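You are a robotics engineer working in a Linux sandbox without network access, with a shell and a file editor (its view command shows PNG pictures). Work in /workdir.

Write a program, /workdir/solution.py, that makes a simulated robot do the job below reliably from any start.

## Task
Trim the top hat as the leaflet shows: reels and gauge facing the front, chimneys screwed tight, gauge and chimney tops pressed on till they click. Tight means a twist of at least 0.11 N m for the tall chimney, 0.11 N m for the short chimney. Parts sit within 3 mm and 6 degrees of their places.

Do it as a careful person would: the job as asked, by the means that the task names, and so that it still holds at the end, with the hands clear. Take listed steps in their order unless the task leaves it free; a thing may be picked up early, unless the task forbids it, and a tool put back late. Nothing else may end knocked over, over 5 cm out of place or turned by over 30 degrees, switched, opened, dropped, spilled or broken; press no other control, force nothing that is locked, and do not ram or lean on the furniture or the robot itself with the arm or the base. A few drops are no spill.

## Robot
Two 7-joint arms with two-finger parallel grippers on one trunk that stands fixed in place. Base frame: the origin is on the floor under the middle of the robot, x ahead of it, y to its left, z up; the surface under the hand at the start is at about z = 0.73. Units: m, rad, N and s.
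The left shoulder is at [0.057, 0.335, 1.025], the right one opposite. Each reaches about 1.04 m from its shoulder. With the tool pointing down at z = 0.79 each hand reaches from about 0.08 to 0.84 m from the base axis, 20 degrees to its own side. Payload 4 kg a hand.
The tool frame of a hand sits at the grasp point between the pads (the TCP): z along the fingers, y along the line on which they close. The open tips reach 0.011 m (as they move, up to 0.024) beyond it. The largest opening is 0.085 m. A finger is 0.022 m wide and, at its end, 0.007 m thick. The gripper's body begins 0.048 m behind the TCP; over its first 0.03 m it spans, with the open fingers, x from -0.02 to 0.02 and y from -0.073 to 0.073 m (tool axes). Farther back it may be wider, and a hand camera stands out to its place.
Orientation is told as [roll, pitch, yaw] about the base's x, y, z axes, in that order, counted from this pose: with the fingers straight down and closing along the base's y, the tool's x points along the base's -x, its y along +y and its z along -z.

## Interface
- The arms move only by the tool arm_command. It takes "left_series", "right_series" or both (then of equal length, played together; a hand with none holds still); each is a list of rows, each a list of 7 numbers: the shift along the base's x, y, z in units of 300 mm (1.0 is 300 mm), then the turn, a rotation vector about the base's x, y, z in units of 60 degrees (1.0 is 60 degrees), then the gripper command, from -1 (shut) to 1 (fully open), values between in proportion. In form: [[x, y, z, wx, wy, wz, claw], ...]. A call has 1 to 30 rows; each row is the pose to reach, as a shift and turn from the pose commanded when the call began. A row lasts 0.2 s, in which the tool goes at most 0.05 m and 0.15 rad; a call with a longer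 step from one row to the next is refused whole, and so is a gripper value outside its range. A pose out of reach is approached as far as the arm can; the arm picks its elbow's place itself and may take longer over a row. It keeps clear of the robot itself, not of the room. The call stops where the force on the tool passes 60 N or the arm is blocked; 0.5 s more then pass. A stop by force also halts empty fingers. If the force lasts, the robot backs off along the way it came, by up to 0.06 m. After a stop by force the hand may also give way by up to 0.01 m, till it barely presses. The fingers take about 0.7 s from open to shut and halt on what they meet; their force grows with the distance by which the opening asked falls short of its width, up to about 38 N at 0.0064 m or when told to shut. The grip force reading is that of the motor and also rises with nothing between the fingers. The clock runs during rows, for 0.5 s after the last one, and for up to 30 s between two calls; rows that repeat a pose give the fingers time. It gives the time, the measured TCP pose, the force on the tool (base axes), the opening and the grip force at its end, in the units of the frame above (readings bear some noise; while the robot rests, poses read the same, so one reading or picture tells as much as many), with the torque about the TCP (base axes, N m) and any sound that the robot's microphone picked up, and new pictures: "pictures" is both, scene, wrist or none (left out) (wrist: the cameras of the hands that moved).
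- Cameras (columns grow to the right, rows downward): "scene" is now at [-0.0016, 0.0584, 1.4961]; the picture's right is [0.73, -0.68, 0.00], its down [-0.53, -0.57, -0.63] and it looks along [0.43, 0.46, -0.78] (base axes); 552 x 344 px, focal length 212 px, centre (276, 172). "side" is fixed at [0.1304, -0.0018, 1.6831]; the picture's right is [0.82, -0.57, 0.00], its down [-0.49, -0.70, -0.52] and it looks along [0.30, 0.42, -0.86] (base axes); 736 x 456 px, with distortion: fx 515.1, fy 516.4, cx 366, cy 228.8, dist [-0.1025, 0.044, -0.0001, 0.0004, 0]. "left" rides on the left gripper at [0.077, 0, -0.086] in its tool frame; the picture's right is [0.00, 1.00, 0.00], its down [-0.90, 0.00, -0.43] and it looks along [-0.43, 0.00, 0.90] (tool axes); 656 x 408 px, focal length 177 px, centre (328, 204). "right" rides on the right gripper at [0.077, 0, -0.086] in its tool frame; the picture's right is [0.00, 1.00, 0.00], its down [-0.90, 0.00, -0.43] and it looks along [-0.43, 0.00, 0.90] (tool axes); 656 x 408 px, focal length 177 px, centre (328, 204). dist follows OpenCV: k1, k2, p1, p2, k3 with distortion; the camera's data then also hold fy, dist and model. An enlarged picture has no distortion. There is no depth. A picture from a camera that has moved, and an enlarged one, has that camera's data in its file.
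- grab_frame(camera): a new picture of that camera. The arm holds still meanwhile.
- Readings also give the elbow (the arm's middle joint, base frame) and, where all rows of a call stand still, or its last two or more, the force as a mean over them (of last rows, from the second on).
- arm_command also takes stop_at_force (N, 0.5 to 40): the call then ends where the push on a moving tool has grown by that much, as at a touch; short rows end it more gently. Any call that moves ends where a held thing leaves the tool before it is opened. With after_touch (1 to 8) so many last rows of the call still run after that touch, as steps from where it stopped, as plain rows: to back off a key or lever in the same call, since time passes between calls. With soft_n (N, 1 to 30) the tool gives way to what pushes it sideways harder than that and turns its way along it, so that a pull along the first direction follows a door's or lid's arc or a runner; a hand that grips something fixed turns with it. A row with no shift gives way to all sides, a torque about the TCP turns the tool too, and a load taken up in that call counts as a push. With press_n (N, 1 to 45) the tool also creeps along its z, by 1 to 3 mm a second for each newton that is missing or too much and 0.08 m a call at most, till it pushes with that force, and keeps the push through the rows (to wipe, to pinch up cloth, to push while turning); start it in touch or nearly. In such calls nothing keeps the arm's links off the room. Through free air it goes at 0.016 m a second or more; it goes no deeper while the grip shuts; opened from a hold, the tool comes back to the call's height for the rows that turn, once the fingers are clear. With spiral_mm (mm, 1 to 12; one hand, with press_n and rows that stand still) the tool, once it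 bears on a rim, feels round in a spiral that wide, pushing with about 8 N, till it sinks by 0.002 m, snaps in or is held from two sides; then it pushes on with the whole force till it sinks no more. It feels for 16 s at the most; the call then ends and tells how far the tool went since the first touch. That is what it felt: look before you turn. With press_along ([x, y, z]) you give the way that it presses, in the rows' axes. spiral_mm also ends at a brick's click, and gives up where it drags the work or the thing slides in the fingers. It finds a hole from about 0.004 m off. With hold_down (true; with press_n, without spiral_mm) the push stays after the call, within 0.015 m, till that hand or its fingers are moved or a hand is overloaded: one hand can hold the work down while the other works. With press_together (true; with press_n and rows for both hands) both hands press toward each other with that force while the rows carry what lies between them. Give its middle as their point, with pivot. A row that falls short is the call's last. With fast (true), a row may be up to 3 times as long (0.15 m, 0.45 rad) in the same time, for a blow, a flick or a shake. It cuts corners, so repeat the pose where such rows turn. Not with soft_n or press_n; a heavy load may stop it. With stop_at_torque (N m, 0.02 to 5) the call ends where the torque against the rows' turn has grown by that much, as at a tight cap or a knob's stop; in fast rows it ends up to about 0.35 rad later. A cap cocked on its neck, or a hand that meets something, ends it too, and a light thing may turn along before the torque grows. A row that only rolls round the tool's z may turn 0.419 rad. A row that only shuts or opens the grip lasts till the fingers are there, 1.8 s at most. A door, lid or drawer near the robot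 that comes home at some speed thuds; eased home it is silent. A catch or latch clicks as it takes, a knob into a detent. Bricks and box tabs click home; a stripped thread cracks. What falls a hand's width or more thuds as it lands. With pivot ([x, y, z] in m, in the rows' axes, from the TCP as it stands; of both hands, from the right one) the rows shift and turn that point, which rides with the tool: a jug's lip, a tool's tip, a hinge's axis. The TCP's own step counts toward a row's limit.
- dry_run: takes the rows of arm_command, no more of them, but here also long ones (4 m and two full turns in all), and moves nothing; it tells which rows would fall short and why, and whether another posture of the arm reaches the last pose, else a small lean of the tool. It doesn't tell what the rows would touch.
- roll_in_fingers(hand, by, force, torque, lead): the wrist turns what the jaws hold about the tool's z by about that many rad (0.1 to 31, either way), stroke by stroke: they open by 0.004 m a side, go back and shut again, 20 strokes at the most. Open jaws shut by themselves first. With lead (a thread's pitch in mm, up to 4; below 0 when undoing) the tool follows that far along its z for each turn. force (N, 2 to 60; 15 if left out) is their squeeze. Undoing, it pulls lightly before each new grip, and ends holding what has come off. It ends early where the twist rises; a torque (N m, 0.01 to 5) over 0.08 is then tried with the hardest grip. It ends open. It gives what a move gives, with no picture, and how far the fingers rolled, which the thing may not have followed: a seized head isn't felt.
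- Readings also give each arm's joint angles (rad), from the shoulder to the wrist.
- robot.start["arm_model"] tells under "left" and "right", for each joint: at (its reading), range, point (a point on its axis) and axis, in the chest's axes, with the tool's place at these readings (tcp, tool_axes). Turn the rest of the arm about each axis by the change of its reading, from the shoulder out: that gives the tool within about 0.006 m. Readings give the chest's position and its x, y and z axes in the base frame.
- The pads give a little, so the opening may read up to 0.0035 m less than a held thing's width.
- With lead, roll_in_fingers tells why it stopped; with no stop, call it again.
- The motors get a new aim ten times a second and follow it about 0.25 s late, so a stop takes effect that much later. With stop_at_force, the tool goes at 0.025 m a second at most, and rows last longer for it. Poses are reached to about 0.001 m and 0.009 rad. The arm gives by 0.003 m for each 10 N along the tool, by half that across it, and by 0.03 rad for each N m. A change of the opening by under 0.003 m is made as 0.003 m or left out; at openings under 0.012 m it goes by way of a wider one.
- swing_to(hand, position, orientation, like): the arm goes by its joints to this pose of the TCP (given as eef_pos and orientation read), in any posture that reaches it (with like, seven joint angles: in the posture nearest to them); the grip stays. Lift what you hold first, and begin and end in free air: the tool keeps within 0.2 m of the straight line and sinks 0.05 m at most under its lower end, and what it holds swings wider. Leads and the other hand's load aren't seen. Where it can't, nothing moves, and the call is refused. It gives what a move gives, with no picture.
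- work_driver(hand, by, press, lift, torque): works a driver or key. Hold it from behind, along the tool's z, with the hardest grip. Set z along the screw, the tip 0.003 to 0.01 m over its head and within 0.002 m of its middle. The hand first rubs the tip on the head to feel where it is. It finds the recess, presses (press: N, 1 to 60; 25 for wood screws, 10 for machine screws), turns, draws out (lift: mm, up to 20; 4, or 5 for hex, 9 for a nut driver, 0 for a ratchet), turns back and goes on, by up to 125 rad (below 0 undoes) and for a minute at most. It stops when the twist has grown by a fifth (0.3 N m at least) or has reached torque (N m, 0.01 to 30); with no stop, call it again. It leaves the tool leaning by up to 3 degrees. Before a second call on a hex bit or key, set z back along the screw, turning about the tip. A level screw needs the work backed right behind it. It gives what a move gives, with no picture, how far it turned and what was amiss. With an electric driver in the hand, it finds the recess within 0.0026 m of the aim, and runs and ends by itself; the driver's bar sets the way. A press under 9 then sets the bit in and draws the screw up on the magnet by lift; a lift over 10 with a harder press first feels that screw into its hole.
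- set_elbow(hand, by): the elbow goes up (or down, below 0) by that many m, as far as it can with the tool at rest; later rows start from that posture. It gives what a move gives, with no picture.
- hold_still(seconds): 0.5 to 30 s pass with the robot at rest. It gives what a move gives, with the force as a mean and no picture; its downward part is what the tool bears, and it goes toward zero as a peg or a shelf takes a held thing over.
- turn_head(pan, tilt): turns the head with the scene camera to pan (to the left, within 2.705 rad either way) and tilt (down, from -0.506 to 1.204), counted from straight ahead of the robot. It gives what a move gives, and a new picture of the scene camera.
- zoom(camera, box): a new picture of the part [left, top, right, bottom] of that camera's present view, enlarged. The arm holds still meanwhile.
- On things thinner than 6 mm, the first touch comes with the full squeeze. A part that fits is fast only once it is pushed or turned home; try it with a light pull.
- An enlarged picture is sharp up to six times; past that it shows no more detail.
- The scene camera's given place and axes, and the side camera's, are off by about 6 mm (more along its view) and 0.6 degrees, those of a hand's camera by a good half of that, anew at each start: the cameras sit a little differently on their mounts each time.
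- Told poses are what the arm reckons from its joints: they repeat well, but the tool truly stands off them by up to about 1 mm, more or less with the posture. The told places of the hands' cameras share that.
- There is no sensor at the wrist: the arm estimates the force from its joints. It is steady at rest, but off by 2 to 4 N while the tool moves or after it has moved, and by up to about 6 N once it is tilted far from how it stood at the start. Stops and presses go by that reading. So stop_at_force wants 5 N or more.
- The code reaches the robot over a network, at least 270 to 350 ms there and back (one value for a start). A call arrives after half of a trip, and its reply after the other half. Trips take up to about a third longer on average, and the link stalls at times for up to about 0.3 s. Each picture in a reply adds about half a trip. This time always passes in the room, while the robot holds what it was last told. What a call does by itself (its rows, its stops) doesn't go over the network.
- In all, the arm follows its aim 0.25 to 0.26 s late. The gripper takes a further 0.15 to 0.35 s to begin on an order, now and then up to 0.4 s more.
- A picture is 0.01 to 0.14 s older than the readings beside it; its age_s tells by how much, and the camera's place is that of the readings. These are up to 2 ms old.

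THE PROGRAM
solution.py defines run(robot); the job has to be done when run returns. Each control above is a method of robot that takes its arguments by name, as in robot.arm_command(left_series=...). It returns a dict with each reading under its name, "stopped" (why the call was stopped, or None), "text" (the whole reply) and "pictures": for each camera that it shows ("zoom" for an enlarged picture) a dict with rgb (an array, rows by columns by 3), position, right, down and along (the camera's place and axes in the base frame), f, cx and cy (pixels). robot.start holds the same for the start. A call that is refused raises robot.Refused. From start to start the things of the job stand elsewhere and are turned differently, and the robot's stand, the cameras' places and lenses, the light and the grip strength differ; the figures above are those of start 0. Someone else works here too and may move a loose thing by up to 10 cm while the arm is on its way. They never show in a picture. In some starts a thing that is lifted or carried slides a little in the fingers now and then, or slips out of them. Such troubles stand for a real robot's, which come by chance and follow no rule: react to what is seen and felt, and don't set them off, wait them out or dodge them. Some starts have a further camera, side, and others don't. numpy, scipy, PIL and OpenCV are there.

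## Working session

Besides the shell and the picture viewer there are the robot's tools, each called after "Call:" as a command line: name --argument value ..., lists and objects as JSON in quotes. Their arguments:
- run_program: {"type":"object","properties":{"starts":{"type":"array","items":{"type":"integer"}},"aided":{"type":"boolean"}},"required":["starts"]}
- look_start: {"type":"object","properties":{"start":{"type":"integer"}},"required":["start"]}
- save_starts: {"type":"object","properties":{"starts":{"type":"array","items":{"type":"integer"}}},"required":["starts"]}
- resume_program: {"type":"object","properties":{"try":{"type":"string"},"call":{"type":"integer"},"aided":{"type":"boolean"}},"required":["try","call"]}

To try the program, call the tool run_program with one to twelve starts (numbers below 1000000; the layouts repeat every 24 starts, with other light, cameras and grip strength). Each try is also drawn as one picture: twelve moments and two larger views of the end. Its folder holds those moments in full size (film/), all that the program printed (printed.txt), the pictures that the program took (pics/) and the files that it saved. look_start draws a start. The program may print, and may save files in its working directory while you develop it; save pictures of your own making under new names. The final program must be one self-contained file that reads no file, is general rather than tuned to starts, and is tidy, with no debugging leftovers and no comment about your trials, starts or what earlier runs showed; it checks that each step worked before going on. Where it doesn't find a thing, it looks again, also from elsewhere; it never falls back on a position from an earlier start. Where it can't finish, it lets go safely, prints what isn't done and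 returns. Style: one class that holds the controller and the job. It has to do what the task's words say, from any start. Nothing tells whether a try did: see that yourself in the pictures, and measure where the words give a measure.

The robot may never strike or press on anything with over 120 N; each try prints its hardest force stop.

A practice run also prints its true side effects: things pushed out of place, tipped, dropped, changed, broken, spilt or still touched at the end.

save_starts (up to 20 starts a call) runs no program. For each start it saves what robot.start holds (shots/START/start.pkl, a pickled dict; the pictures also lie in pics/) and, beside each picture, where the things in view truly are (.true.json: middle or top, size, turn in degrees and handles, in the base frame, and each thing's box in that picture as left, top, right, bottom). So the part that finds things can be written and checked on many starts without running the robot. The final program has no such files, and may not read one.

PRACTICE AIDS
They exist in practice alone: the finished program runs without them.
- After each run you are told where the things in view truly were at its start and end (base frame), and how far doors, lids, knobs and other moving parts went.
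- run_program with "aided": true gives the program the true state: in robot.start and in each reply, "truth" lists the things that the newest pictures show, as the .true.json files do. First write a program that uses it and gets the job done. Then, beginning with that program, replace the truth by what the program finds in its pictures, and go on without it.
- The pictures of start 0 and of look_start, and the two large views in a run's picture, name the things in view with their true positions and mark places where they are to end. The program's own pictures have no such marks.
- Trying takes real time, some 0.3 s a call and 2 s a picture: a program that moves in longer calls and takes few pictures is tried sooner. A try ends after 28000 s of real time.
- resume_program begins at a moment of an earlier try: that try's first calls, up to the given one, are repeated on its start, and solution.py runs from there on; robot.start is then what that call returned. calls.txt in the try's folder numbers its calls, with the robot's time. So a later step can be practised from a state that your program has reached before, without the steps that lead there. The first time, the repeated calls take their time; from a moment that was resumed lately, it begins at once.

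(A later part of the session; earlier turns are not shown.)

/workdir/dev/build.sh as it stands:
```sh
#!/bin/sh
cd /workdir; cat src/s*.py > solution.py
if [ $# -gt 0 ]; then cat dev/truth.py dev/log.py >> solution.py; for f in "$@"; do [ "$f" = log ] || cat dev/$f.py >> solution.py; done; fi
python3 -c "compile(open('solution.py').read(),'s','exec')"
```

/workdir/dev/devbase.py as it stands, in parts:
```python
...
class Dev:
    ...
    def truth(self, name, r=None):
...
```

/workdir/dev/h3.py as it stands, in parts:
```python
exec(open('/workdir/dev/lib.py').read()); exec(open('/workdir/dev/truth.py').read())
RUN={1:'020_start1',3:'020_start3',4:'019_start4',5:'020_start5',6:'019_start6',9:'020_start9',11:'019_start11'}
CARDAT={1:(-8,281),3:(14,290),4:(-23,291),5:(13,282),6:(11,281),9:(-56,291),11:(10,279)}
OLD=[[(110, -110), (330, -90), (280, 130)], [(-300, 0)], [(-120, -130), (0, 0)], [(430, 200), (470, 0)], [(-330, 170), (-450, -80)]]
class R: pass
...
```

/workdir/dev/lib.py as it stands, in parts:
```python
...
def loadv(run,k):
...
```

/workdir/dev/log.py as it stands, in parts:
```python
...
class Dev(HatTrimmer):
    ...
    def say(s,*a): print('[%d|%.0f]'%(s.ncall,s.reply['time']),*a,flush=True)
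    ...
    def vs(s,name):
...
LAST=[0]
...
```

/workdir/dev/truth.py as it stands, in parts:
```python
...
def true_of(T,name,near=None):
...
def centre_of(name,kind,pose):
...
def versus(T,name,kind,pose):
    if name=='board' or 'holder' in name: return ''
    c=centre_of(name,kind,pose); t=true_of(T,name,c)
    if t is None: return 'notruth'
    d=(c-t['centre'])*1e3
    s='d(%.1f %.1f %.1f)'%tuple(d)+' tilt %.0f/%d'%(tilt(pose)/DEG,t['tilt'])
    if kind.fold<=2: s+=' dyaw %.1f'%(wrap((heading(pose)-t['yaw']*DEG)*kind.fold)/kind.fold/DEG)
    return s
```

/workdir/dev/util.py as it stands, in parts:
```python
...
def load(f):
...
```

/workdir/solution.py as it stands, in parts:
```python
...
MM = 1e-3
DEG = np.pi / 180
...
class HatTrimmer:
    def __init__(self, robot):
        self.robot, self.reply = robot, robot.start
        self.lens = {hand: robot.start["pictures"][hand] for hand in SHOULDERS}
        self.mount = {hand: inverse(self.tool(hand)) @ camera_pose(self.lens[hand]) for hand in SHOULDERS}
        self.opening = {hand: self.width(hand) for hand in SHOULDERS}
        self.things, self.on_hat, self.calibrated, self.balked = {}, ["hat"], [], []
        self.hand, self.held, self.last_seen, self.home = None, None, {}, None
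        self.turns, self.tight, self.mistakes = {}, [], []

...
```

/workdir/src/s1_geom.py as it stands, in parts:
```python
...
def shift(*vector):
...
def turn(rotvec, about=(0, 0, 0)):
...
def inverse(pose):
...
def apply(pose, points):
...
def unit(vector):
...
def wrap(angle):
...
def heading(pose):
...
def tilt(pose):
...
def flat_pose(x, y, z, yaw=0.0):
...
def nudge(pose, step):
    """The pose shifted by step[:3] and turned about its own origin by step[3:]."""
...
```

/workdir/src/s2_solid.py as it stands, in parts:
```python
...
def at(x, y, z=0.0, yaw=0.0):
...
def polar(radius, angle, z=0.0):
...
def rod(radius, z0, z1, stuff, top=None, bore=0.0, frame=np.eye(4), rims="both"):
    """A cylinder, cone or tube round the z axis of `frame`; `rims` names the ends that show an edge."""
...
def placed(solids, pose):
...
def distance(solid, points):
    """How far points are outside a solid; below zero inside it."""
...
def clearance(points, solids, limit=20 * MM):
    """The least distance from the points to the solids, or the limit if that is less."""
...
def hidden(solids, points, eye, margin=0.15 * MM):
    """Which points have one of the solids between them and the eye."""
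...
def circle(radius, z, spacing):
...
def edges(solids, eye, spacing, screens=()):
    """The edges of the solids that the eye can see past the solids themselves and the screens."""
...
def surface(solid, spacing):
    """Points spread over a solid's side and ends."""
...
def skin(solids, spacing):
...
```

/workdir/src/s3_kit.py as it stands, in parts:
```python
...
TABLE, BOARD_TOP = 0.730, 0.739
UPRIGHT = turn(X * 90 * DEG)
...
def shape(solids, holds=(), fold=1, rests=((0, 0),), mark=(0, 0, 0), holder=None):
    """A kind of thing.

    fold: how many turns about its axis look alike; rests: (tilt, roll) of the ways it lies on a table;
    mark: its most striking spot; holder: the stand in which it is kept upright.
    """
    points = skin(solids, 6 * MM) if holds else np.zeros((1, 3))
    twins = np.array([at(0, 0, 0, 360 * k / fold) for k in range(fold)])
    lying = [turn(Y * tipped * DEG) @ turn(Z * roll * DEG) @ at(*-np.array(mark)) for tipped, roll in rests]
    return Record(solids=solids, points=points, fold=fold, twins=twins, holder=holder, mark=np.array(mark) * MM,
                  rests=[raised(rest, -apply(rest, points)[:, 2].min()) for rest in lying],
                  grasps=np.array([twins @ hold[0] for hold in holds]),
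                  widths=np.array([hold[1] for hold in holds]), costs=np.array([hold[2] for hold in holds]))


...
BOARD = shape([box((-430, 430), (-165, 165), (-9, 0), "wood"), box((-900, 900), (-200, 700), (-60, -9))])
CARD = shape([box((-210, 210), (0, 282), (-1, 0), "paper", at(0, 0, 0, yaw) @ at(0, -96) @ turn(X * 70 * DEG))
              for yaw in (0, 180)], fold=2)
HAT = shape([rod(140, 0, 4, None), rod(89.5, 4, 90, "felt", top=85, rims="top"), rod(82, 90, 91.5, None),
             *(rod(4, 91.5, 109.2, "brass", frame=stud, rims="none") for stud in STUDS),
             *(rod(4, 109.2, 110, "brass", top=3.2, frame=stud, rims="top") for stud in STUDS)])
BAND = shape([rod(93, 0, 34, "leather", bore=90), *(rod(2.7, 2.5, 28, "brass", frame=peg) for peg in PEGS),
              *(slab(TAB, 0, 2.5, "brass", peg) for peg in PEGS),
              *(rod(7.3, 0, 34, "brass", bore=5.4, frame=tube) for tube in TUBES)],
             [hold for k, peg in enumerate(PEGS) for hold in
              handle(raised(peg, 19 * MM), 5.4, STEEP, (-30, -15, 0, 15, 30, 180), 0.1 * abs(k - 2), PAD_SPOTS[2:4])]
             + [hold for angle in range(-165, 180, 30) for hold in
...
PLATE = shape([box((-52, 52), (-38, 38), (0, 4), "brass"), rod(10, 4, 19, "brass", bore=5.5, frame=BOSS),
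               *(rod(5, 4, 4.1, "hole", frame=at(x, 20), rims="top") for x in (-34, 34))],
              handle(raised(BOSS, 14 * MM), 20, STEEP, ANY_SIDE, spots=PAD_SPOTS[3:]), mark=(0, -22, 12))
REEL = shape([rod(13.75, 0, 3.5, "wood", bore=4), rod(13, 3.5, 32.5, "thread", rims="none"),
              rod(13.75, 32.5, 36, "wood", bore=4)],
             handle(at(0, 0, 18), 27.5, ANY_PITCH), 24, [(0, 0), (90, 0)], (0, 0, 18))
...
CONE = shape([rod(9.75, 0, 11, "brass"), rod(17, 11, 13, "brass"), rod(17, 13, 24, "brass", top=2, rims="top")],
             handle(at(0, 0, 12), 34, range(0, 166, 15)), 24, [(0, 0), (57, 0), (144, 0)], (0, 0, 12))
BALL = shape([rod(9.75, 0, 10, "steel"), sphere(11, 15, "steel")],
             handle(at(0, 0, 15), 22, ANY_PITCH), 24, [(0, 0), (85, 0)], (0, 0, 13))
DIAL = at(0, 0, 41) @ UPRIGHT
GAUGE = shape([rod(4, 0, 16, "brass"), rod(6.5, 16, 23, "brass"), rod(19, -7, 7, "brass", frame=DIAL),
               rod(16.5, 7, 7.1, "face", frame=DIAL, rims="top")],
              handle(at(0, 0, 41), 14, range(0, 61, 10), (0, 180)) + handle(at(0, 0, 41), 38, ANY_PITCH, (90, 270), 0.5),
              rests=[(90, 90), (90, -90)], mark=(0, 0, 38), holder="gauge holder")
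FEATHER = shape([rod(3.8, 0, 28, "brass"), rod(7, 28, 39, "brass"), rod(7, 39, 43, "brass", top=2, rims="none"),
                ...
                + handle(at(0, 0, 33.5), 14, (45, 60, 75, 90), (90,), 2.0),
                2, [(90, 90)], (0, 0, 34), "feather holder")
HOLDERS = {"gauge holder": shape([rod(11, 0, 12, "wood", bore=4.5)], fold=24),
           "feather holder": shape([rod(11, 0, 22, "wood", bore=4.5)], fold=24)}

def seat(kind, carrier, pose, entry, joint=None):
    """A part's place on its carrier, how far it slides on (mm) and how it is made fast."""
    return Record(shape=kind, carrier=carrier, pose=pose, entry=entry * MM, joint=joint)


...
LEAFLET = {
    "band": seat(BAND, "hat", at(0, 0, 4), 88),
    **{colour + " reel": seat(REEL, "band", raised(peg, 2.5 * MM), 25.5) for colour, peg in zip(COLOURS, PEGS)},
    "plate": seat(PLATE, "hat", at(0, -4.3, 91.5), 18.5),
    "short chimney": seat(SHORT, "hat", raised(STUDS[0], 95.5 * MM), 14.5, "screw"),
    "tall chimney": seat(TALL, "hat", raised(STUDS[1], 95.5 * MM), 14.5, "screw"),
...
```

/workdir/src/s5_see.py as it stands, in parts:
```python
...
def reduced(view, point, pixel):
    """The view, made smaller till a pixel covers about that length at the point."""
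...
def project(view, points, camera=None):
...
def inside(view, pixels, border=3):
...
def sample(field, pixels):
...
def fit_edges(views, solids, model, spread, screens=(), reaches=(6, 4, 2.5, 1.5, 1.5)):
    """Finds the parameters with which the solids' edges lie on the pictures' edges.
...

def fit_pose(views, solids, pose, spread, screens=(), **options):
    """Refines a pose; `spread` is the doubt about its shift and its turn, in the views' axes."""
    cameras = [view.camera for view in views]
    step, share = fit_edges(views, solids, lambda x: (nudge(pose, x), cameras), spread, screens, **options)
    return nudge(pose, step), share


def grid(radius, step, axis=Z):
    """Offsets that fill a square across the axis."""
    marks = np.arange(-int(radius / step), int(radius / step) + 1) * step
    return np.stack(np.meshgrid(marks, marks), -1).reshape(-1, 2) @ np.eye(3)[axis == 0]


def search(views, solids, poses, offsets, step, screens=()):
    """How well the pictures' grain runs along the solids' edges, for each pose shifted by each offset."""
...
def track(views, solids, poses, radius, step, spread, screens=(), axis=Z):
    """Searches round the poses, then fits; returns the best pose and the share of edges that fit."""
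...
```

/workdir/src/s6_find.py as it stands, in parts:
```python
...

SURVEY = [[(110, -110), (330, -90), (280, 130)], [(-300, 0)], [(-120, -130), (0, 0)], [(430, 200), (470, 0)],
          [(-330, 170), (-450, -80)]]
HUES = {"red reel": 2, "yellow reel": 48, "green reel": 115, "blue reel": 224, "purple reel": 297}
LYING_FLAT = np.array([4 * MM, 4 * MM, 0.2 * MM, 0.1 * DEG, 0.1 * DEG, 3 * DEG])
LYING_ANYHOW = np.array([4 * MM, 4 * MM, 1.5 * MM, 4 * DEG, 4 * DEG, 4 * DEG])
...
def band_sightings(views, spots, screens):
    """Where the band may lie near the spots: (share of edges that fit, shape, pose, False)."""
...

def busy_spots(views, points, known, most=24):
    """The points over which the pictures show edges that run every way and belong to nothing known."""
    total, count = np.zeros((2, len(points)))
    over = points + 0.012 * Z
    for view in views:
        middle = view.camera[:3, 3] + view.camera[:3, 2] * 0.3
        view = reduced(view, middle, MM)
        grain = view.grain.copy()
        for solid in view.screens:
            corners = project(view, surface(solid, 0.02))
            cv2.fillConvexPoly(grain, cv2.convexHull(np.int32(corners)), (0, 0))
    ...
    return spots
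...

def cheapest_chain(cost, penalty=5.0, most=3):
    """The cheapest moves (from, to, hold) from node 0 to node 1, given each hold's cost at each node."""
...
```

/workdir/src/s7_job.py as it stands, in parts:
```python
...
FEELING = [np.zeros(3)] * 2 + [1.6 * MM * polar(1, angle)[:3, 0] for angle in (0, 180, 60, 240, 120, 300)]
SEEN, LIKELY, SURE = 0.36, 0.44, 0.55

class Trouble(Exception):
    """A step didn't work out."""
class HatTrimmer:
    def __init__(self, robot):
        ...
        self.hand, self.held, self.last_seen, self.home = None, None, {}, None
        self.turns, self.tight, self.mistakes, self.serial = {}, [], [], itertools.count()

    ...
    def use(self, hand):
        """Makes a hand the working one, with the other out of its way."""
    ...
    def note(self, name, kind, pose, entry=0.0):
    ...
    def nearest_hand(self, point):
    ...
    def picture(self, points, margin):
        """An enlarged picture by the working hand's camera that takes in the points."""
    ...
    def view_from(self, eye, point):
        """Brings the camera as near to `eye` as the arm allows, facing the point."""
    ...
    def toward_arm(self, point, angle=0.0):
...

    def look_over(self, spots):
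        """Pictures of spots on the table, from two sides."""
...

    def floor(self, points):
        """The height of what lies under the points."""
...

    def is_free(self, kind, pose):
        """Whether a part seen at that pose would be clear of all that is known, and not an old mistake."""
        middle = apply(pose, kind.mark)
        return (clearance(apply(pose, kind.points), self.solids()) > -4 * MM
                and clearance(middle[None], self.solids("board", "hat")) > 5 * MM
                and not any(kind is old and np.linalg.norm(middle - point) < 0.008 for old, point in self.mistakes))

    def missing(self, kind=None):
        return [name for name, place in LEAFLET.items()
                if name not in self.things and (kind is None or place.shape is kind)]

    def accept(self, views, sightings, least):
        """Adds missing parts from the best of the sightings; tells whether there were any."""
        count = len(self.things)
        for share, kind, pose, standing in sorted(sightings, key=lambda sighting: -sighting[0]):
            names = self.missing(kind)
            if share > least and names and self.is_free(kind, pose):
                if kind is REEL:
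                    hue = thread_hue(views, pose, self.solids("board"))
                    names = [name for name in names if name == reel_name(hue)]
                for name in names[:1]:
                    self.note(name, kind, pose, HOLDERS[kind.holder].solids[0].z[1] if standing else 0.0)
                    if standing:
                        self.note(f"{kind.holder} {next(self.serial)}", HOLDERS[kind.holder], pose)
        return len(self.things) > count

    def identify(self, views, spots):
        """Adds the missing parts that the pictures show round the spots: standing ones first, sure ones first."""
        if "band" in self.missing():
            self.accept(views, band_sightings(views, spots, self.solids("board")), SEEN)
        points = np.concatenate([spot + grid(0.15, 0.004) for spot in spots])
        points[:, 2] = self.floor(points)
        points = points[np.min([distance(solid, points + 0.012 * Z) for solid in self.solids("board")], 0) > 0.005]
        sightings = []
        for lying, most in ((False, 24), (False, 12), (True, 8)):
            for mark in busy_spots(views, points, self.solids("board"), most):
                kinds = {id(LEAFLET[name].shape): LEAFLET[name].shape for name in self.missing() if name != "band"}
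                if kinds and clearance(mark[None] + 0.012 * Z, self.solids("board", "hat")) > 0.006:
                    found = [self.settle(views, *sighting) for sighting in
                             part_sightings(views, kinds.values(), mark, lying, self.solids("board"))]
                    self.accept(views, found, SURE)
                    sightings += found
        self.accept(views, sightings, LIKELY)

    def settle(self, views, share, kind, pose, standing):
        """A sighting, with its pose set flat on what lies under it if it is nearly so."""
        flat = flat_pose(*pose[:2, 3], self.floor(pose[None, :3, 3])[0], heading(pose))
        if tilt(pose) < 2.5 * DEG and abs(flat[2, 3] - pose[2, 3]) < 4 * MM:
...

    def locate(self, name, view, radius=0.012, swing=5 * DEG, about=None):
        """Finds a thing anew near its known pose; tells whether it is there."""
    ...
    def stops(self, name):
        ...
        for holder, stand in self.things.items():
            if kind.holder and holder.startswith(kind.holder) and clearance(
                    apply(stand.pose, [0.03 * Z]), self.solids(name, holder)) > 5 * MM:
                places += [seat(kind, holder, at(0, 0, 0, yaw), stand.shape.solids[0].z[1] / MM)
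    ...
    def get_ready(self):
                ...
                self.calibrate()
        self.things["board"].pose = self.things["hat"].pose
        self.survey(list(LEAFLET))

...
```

View /workdir/dev/a.png

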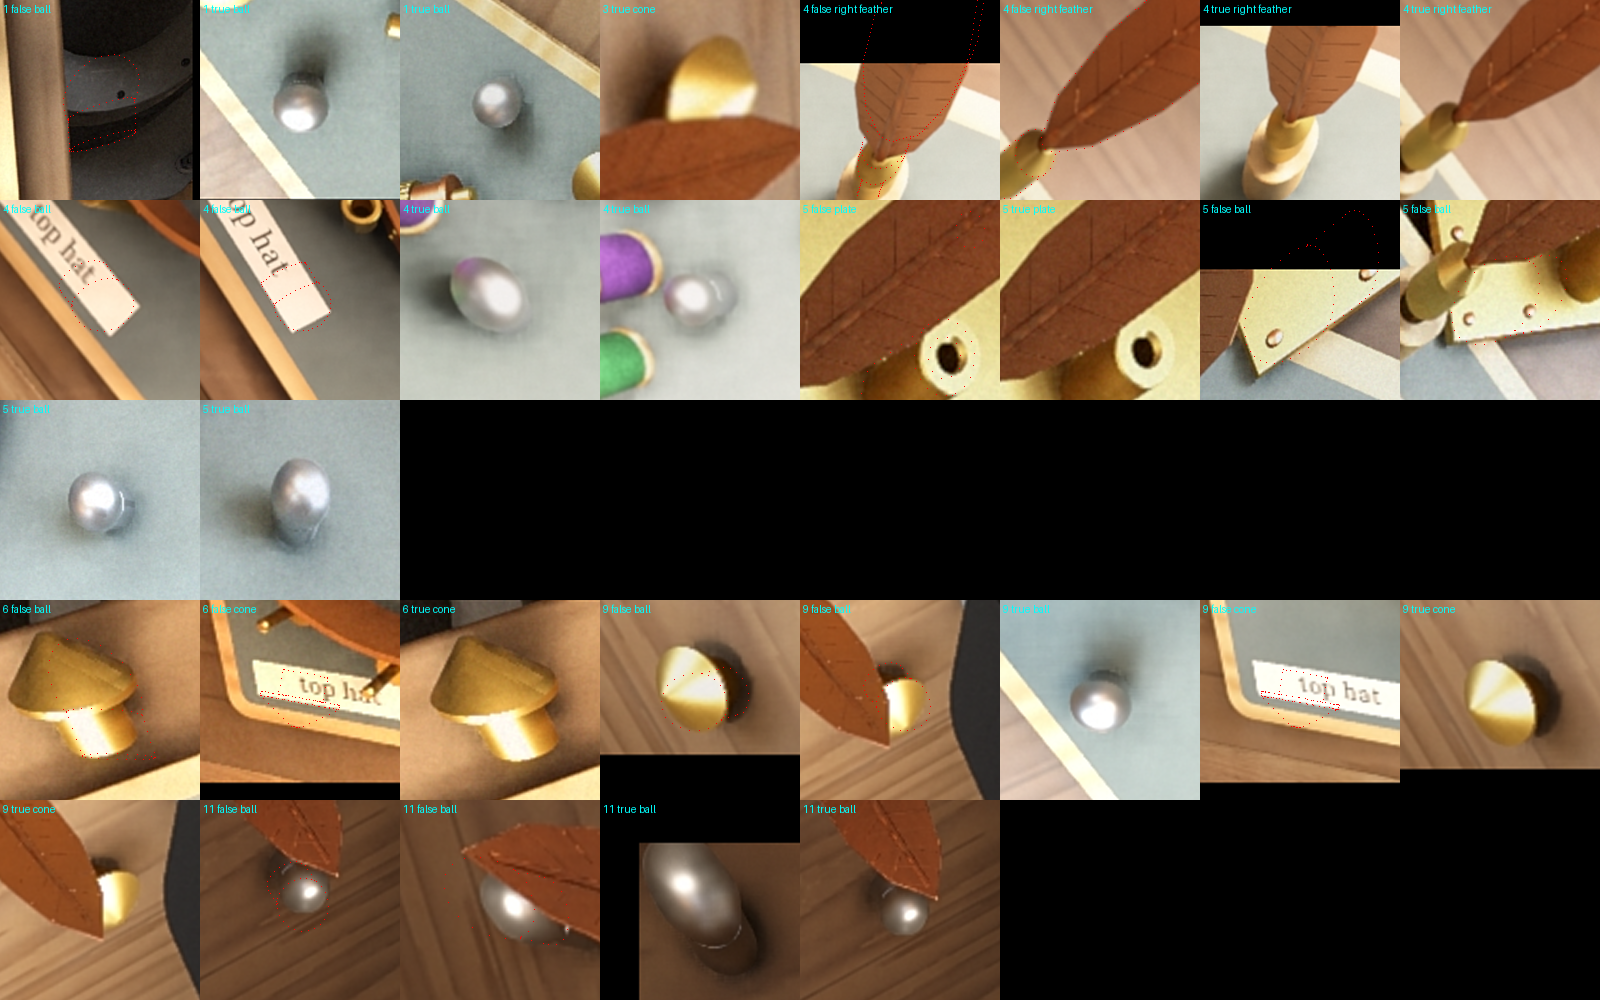

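```bash
cd /workdir; python3 - <<'EOF'
p='src/s3_kit.py'; s=open(p).read()
a=s.index("HOLDERS = {"); b=s.index("def seat(")
s=s[:a]+"\n\n"+s[b:]
s=s.replace("DIAL = at(0, 0, 41) @ UPRIGHT\n",'''DIAL = at(0, 0, 41) @ UPRIGHT
LOW_HOLDER, HIGH_HOLDER = (shape([rod(11, 0, height, "wood", bore=4.5)], fold=24) for height in (12, 22))
''')
s=s.replace('holder="gauge holder")','holder=LOW_HOLDER)').replace('(0, 0, 34), "feather holder")','(0, 0, 34), HIGH_HOLDER)')
s=s.replace("    points = skin(solids, 6 * MM) if holds else np.zeros((1, 3))","    points = skin(solids, 6 * MM) if max(solid.size for solid in solids) < 0.12 else np.zeros((1, 3))")
s=s.rstrip()+'''
KIT = {**{name: place.shape for name, place in LEAFLET.items()},
       "gauge holder": LOW_HOLDER, "first feather holder": HIGH_HOLDER, "second feather holder": HIGH_HOLDER}
'''
open(p,'w').write(s)

p='src/s5_see.py'; s=open(p).read()
a=s.index("def fit_pose("); b=s.index("def grid(")
s=s[:a]+'''def fit_pose(views, solids, pose, spread, screens=(), **options):
    """Refines a pose; `spread` is the doubt about its shift and its turn. Views may disagree by a little."""
    def model(x):
        slips = np.reshape(x[6:], (-1, 2)) if len(views) > 1 else [(0, 0)]
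        return nudge(pose, x[:6]), [view.camera @ shift(*slip, 0) for view, slip in zip(views, slips)]

    step, share = fit_edges(views, solids, model, [*spread, *[0.6 * MM] * (2 * len(views) * (len(views) > 1))],
                            screens, **options)
    return nudge(pose, step[:6]), share


'''+s[b:]
open(p,'w').write(s)

p='src/s6_find.py'; s=open(p).read()
a=s.index("SURVEY = "); b=s.index("HUES = ")
s=s[:a]+'''# Rounds of looking: places of the camera, and the spots it takes pictures of (mm on the board).
SURVEY = [([(170, -150), (420, -30), (300, 230)], [(130, -110), (370, -110), (190, 90), (400, 90), (290, 250)]),
          ([(-200, -120), (-300, 70)], [(-320, 0)]),
          ([(-150, -170), (90, -150)], [(-150, -120), (0, -130), (0, 60)]),
          ([(520, 20), (430, 280)], [(520, -80), (520, 160), (420, 360)]),
          ([(-300, 170), (-420, -80)], [(-340, 240), (-500, 100), (-460, -110)])]
'''+s[b:]
a=s.index("def busy_spots("); b=s.index("def cheapest_chain(")
s=s[:a]+'''def peaks(points, scores, least, most):
    """The points with the highest scores, 2 cm apart at least."""
    spots, scores = [], scores.copy()
    while len(spots) < most and scores.max() > least:
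        spots.append(points[scores.argmax()])
        scores[np.linalg.norm(points - spots[-1], axis=1) < 0.02] = -np.inf
    return spots


def in_sight(view, points, screens, margin=0.15 * MM):
    return inside(view, project(view, points)) & ~hidden([*screens, *view.screens], points, view.camera[:3, 3], margin)


def busy_spots(views, points, known, most):
    """The points over which the pictures show edges that run every way and belong to nothing known."""
    total, count = np.zeros((2, len(points)))
    over = points + 0.014 * Z
    for view in views:
        shown = in_sight(view, over, known)
        if not shown.any():
            continue
        middle = np.median(over[shown], 0)
        view = reduced(view, middle, MM)
        grain, scale = view.grain.copy(), view.f / np.linalg.norm(middle - view.camera[:3, 3])
        for solid in view.screens:
            cv2.fillConvexPoly(grain, cv2.convexHull(np.int32(project(view, surface(solid, 0.02)))), (0, 0))
        pixels = project(view, edges(known, view.camera[:3, 3], 2 * MM)[0])
        for pixel in pixels[inside(view, pixels, 0)]:
            cv2.circle(grain, np.int32(pixel + 0.5).tolist(), 3, (0, 0), -1)
        grain *= np.linalg.norm(grain, axis=2, keepdims=True)
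        busy = (cv2.GaussianBlur(np.linalg.norm(grain, axis=2), (0, 0), 8 * MM * scale)
                - np.linalg.norm(cv2.GaussianBlur(grain, (0, 0), 8 * MM * scale), axis=2))
        total += shown * np.sqrt(np.maximum(sample(busy, project(view, over)[:, None])[:, 0, 0], 0))
        count += shown
    return peaks(points, total / (count + 0.3), 0.12, most)


def gleam(view, points):
    """By how much a picture is whiter at the points than anywhere on a ring of a ball's size round them."""
    white = cv2.GaussianBlur(np.log(view.rgb.min(2) + np.float32(30)), (0, 0), 2)
    ring = circle(12 * MM, 0, 6 * MM)[0] @ view.camera[:3, :3].T
    values = sample(white, project(view, points[:, None] + np.vstack([np.zeros(3), ring])))[..., 0]
    return values[:, 0] - values[:, 1:].max(1)


def gleaming_spots(views, points, known, most):
    over = points + 0.023 * Z
    scores = [np.clip(gleam(view, over), 0, 0.2) * in_sight(view, over, known, -2 * MM) for view in views]
    return peaks(points, np.sum(scores, 0), 0.05, most)


def tint(views, points, screens, normals=None):
    """The median chroma at points of a surface, as a complex number whose angle is the hue; 0 if unseen."""
    colours = []
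    for view in views:
        shown = in_sight(view, points, screens, -1.5 * MM)
        if normals is not None:
            shown &= np.sum(unit(view.camera[:3, 3] - points) * normals, 1) > 0.25
        colours += list(sample(view.rgb, project(view, points)[:, None])[shown, 0])
    if len(colours) < 5:
        return 0j
    chroma = np.log(np.array(colours) + 10.0) @ np.exp(2j * np.pi / 3 * np.arange(3))
    return complex(np.median(chroma.real), np.median(chroma.imag))


def reel_name(views, pose, screens):
    """The name of the reel at a pose, after the colour of its thread; None if that isn't to be seen."""
    points = np.concatenate([circle(13 * MM, z * MM, 3 * MM)[0] for z in (10, 14, 18, 22)])
    chroma = tint(views, apply(pose, points), screens + placed(REEL.solids[::2], pose),
                  unit(points * (1, 1, 0)) @ pose[:3, :3].T)
    if abs(chroma) > 0.2:
        return min(HUES, key=lambda name: abs(wrap(np.angle(chroma) - HUES[name] * DEG)))


def face_forward(views, pose, screens):
    """The gauge's pose, turned about if that puts its pale face, not its brass back, where the model has it."""
    disc = apply(DIAL, circle(9 * MM, 7 * MM, 2 * MM)[0])
    poses = [pose, pose @ at(0, 0, 0, 180)]
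    return min(poses, key=lambda side: abs(tint(views, apply(side, disc), screens, -side[:3, 1])) or 0.55)


def evidence(views, kind, pose, share, screens):
    """How sure it is that a part is there, by the share of its edges that fit and by its looks.

    The ball mirrors what is round it, so its outline is faint; its white highlight gives it away.
    """
    if kind is not BALL and kind is not CONE:
        return share
    core = apply(pose, kind.mark + 0.6 * (kind.points - kind.mark))
    chroma = tint(views, core, screens)
    if kind is CONE:
        return share * (abs(chroma) > 0.25 and 33 * DEG < np.angle(chroma) < 70 * DEG)
    gleams = [gleam(view, core).max() for view in views if in_sight(view, core, screens).mean() > 0.7]
    return (share + 0.25) * (bool(gleams) and np.median(gleams) > 0.04 and abs(chroma) < 0.45)


def views_of(views, point):
    """From each place of the camera the picture that shows a point best."""
    views = [view for view in views if inside(view, project(view, point), 25)]
    views = sorted(views, key=lambda view: -np.max(abs(project(view, point) / view.size - 0.5)))
    return list({view.camera[:3, 3].round(2).tobytes(): view for view in views}.values())


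def part_sightings(views, kinds, spot, lying, screens):
    """The best fits of the kinds at a spot: (evidence, shape, pose, whether in a holder)."""
    screens = [solid for solid in screens if np.linalg.norm(solid.middle - spot) < solid.size + 0.15]
    views = [view for view in views_of(views, spot + 0.014 * Z) if in_sight(view, spot[None] + 0.014 * Z, screens)[0]]
    offsets, found = grid(0.022 if lying else 0.016, 0.002), []
    for kind in kinds if views else ():
        ways = [(rest, kind.solids) for rest in kind.rests if (tilt(rest) > DEG) == lying]
        if kind.holder and not lying:
            ways = [(np.eye(4), kind.holder.solids + kind.solids)]
        for rest, solids in ways:
            count = 1 if kind.fold > 2 and not lying else 48 if kind is PLATE else 24
            poses = [shift(spot) @ at(0, 0, 0, 360 * k / count) @ rest for k in range(count)]
            scores = search(views, solids, poses, offsets, 0.002, screens)
            scores[:, np.linalg.norm(offsets, axis=1) > 0.01] *= kind is not BALL
            which, where = np.unravel_index(scores.argmax(), scores.shape)
            found.append((scores.max(), kind, solids, shift(offsets[where]) @ poses[which]))
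    sightings = []
    for score, kind, solids, pose in sorted(found, key=lambda entry: -entry[0])[:3]:
        if score > 0.15 or kind is BALL:
            spread = LYING_ANYHOW * (1, 1, 2, 1, 1, 1.5) if lying or kind is PLATE else LYING_FLAT * (1, 1, 1, 1, 1, 3)
            pose, share = fit_pose(views, solids, pose, spread, screens)
            pose = face_forward(views, pose, screens) if kind is GAUGE else pose
            share = evidence(views, kind, pose, share, screens) - 0.1 * (len(views) < 2) - 0.08 * (lying and kind is BALL)
            sightings.append((share, kind, pose, solids is not kind.solids))
    return sightings


'''+s[b:]
open(p,'w').write(s)

p='src/s7_job.py'; s=open(p).read()
a=s.index("    def look_over("); b=s.index("    def floor(")
s=s[:a]+'''    def find_card(self):
        """Finds the leaflet, which stands behind the hat and in the arms' way."""
        hat = self.things["hat"].pose
        poses = [hat @ at(x, y, -9, yaw) for x in range(-200, 201, 100) for y in (260, 360) for yaw in range(-18, 19, 3)]
        for aside in (0, 0.15, -0.15):
            self.view_from(apply(hat, (aside, -0.1, 0.38)), apply(hat, (0, 0.2, 0.05)))
            view = self.picture(apply(hat, (0, 0.25, 0.12)), 0.3)
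            pose, share = track([view], CARD.solids[:1], poses, 0.055, 0.005, 2 * LYING_FLAT, self.solids("board"))
            if share > SEEN:
                return self.note("leaflet", CARD, pose)
        raise Trouble("the leaflet can't be made out")

    def look_over(self, eyes, spots):
        """Pictures of spots on the table from over other spots."""
        views = []
        self.use(self.nearest_hand(np.mean(spots, 0)))
        for eye in eyes:
            near = [spot for spot in spots if np.linalg.norm(spot - eye) < 0.34]
            self.view_from(eye + 0.3 * Z, np.mean(near, 0))
            views += [self.picture(spot, 0.14) for spot in near]
        return views

    def look_closely(self, spot):
        views = []
        self.use(self.nearest_hand(spot))
        for angle in (-1.2, 1.2):
            self.view_from(spot + 0.1 * self.toward_arm(spot, angle) + 0.22 * Z, spot)
            views.append(self.picture(spot + 0.02 * Z, 0.08))
        return views

'''+s[b:]
a=s.index("    def missing("); b=s.index("    def locate(")
s=s[:a]+'''    def missing(self, kind=None):
        return [name for name in KIT if name not in self.things and (kind is None or KIT[name] is kind)]

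    def accept(self, views, sightings, least):
        """Adds missing things from the best of the sightings."""
        for share, kind, pose, standing in sorted(sightings, key=lambda sighting: -sighting[0]):
            names = self.missing(kind)
            if share > least and names and self.is_free(kind, pose, standing):
                name = reel_name(views, pose, self.solids("board")) if kind is REEL else names[0]
                if name in names:
                    self.note(name, kind, pose, kind.holder.solids[0].z[1] if standing else 0.0)
                    if standing and clearance(pose[None, :3, 3], self.solids(name, "board")) > 8 * MM:
                        for holder in self.missing(kind.holder)[:1]:
                            self.note(holder, kind.holder, pose)

    def identify(self, views, spots, radius, least):
        """Adds the missing things that the pictures show round the spots; returns the doubtful sightings."""
        if self.missing(BAND):
            self.accept(views, band_sightings(views, spots, self.solids("board")), LIKELY)
        points = np.unique(np.round(np.concatenate([spot + grid(radius, 0.004) for spot in spots]) / 0.004), axis=0) * 0.004
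        points[:, 2] = self.floor(points)
        points = points[np.min([distance(solid, points + 0.012 * Z) for solid in self.solids("board")], 0) > 0.005]
        sightings = []
        for finder, most, ways in ((busy_spots, 24, [False]), (busy_spots, 12, [False]), (busy_spots, 8, [True]),
                                   (gleaming_spots, 4, [False, True])):
            for mark, lying in itertools.product(finder(views, points, self.solids("board"), most), ways):
                kinds = {id(KIT[name]): KIT[name] for name in self.missing()
                         if name != "band" and (name == "ball") == (finder is gleaming_spots)}
                if kinds and clearance(mark[None] + 0.012 * Z, self.solids("board", "hat")) > 0.006:
                    found = [self.settle(*sighting) for sighting in
                             part_sightings(views, kinds.values(), mark, lying, self.solids("board"))]
                    self.accept(views, [sighting for sighting in found if len(sighting[1].grasps)], SURE)
                    sightings += found
        self.accept(views, sightings, least)
        return sorted((sighting for sighting in sightings if sighting[0] > DOUBTFUL), key=lambda sighting: -sighting[0])

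    def settle(self, share, kind, pose, standing):
        """A sighting, with its pose set flat on what lies under it if it is nearly so."""
        flat = flat_pose(*pose[:2, 3], self.floor(pose[None, :3, 3])[0], heading(pose))
        if tilt(pose) < 2.5 * DEG and abs(flat[2, 3] - pose[2, 3]) < 4 * MM:
            pose = flat
        return share, kind, pose, standing

    def look_into(self, doubts):
        """Takes a closer look where a part may have been seen."""
        tried = []
        for _, kind, pose, standing in doubts:
            spot = apply(pose, kind.mark) * (1, 1, 0) + BOARD_TOP * Z
            if (self.missing(kind) and self.is_free(kind, pose, standing) and len(tried) < 6
                    and all(np.linalg.norm(spot - other) > 0.03 for other in tried)):
                tried.append(spot)
                self.identify(self.look_closely(spot), [spot], 0.04, LIKELY)

    def survey(self, names):
        """Looks for parts where they were last seen, then all over the table."""
        board = self.things["board"].pose
        rounds = [[apply(board, np.array([(x, y, 0) for x, y in marks]) * MM) for marks in pair] for pair in SURVEY]
        for name in names:
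            if name in self.last_seen:
                spot = self.last_seen[name] * (1, 1, 0) + BOARD_TOP * Z
                rounds.insert(0, ([spot + polar(120, angle)[:3, 3] for angle in (60, 180, 300)], [spot]))
        for eyes, spots in rounds:
            self.look_into(self.identify(self.look_over(eyes, spots), spots, 0.15, SURE))
            if all(name in self.things for name in names):
                return
        raise Trouble("not seen anywhere: " + ", ".join(name for name in names if name not in self.things))

'''+s[b:]
s=s.replace("SEEN, LIKELY, SURE = 0.36, 0.44, 0.55","DOUBTFUL, SEEN, LIKELY, SURE = 0.33, 0.36, 0.47, 0.57")
s=s.replace("self.turns, self.tight, self.mistakes, self.serial = {}, [], [], itertools.count()","self.turns, self.tight, self.mistakes = {}, [], []")
s=s.replace('''    def is_free(self, kind, pose):''','''    def is_free(self, kind, pose, standing):''')
s=s.replace('''        return (clearance(apply(pose, kind.points), self.solids()) > -4 * MM
''','''        others = self.solids(*(name for name in KIT if standing and KIT[name] is kind.holder))
        return (clearance(apply(pose, kind.points), others) > -4 * MM
''')
s=s.replace('''            if kind.holder and holder.startswith(kind.holder) and clearance(
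                    apply(stand.pose, [0.03 * Z]), self.solids(name, holder)) > 5 * MM:''','''            if stand.shape is kind.holder and clearance(apply(stand.pose, [0.03 * Z]), self.solids(name, holder)) > 5 * MM:''')
s=s.replace('''        self.things["board"].pose = self.things["hat"].pose
''','''            if "leaflet" not in self.things:
                self.find_card()
        self.things["board"].pose = self.things["hat"].pose
''')
open(p,'w').write(s)
p='dev/truth.py'; s=open(p).read()
s=s.replace("if name=='board' or 'holder' in name","if name in('board','leaflet') or 'holder' in name")
open(p,'w').write(s)
EOF
cat > dev/x2.py <<'EOF'
class Dev2(Dev):
    def find_card(s):
        super().find_card(); r=inverse(s.things['hat'].pose)@s.things['leaflet'].pose; s.say('card v%d %.2f'%(s.n,LAST[0]),np.round(r[:2,3]*1e3),'%.1f'%(heading(r)/DEG))
    def look_over(s,eyes,spots):
        n=s.n; r=super().look_over(eyes,spots); s.say('round',n+1,s.n,s.hand); return r
    def look_closely(s,spot):
        n=s.n; r=super().look_closely(spot); s.say('close',n+1,s.n,np.round(apply(inverse(s.things['board'].pose),spot)*1e3),s.missing()); return r
    def accept(s,views,sight,least):
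        old=set(s.things); super().accept(views,sight,least)
        for k in s.things:
            if k not in old: s.things[k].share=max(x[0] for x in sight if x[2] is s.things[k].pose)
    def survey(s,names):
        try: HatTrimmer.survey(s,names)
        finally:
            s.say('missing',s.missing()); ok=[]
            for k,v in s.things.items():
                if k in names:
                    c=centre_of(k,v.shape,v.pose); t=true_of(s.T,k,c)
                    if t is None or np.linalg.norm(c-t['centre'])>0.003 or abs(tilt(v.pose)/DEG-t['tilt'])>4 or (v.shape.fold<=2 and abs(wrap((heading(v.pose)-t['yaw']*DEG)*v.shape.fold))>12*DEG): s.say('  found',k,s.vs(k),'%.2f'%v.share)
                    else: ok.append('%s %.2f'%(k[:3]+k[-1],v.share))
            s.say('  ok',*ok)
def run(robot):
    b=Dev2(robot); b.get_ready()
EOF
dev/build.sh x2
cat > /tmp/a.py <<'EOF'
exec(open('/workdir/dev/h3.py').read().split("def kname")[0])
for n in (9,):
    run=RUN[n]; r=R(); r.start=pickle.load(open(f'shots/{n}/start.pkl','rb')); b=HatTrimmer(r); RR=rounds(run)
    d=loadv(run,RR[0][0]); H1=d['things']['board'][0]; T=loadv(run,RR[-1][1])['allT']
    b.note('hat',HAT,H1); b.note('board',BOARD,H1); b.note('card',CARD,H1@at(*CARDAT[n],-9)); t0=time.time()
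    a,z,_=RR[0]; V=[loadv(run,i)['v'] for i in range(a,z+1)]
    D=b.identify(V,apply(H1,np.array([(x,y,0) for x,y in OLD[0]])*MM),0.15,SURE); print(time.time()-t0,b.missing())
    for k,v in b.things.items():
        if k in LEAFLET: print(k,versus(T,k,v.shape,v.pose))
    print([(round(float(s[0]),2),[k for k in KIT if KIT[k] is s[1]][0]) for s in D if b.missing(s[1]) and b.is_free(*s[1:])])
EOF
OMP_NUM_THREADS=1 python3 /tmp/a.py
```

```text
20.47245955467224 ['band', 'cone']
right feather d(1.9 0.6 -0.0) tilt 0/0 dyaw -1.0
left feather d(1.6 0.1 -0.0) tilt 0/0 dyaw 4.0
short chimney d(0.3 0.6 -0.0) tilt 0/0
gauge d(0.5 1.2 -0.1) tilt 0/0 dyaw 1.1
plate d(0.4 0.8 0.5) tilt 0/0 dyaw 0.1
tall chimney d(0.4 0.6 -0.0) tilt 0/0
purple reel d(0.2 0.3 -0.0) tilt 0/0
green reel d(0.6 0.3 -0.0) tilt 0/0
red reel d(0.1 0.3 -0.0) tilt 0/0
blue reel d(0.1 0.8 -0.0) tilt 0/0
yellow reel d(0.1 1.2 -0.0) tilt 0/0
ball d(-0.1 0.9 -0.0) tilt 0/0
[]
```

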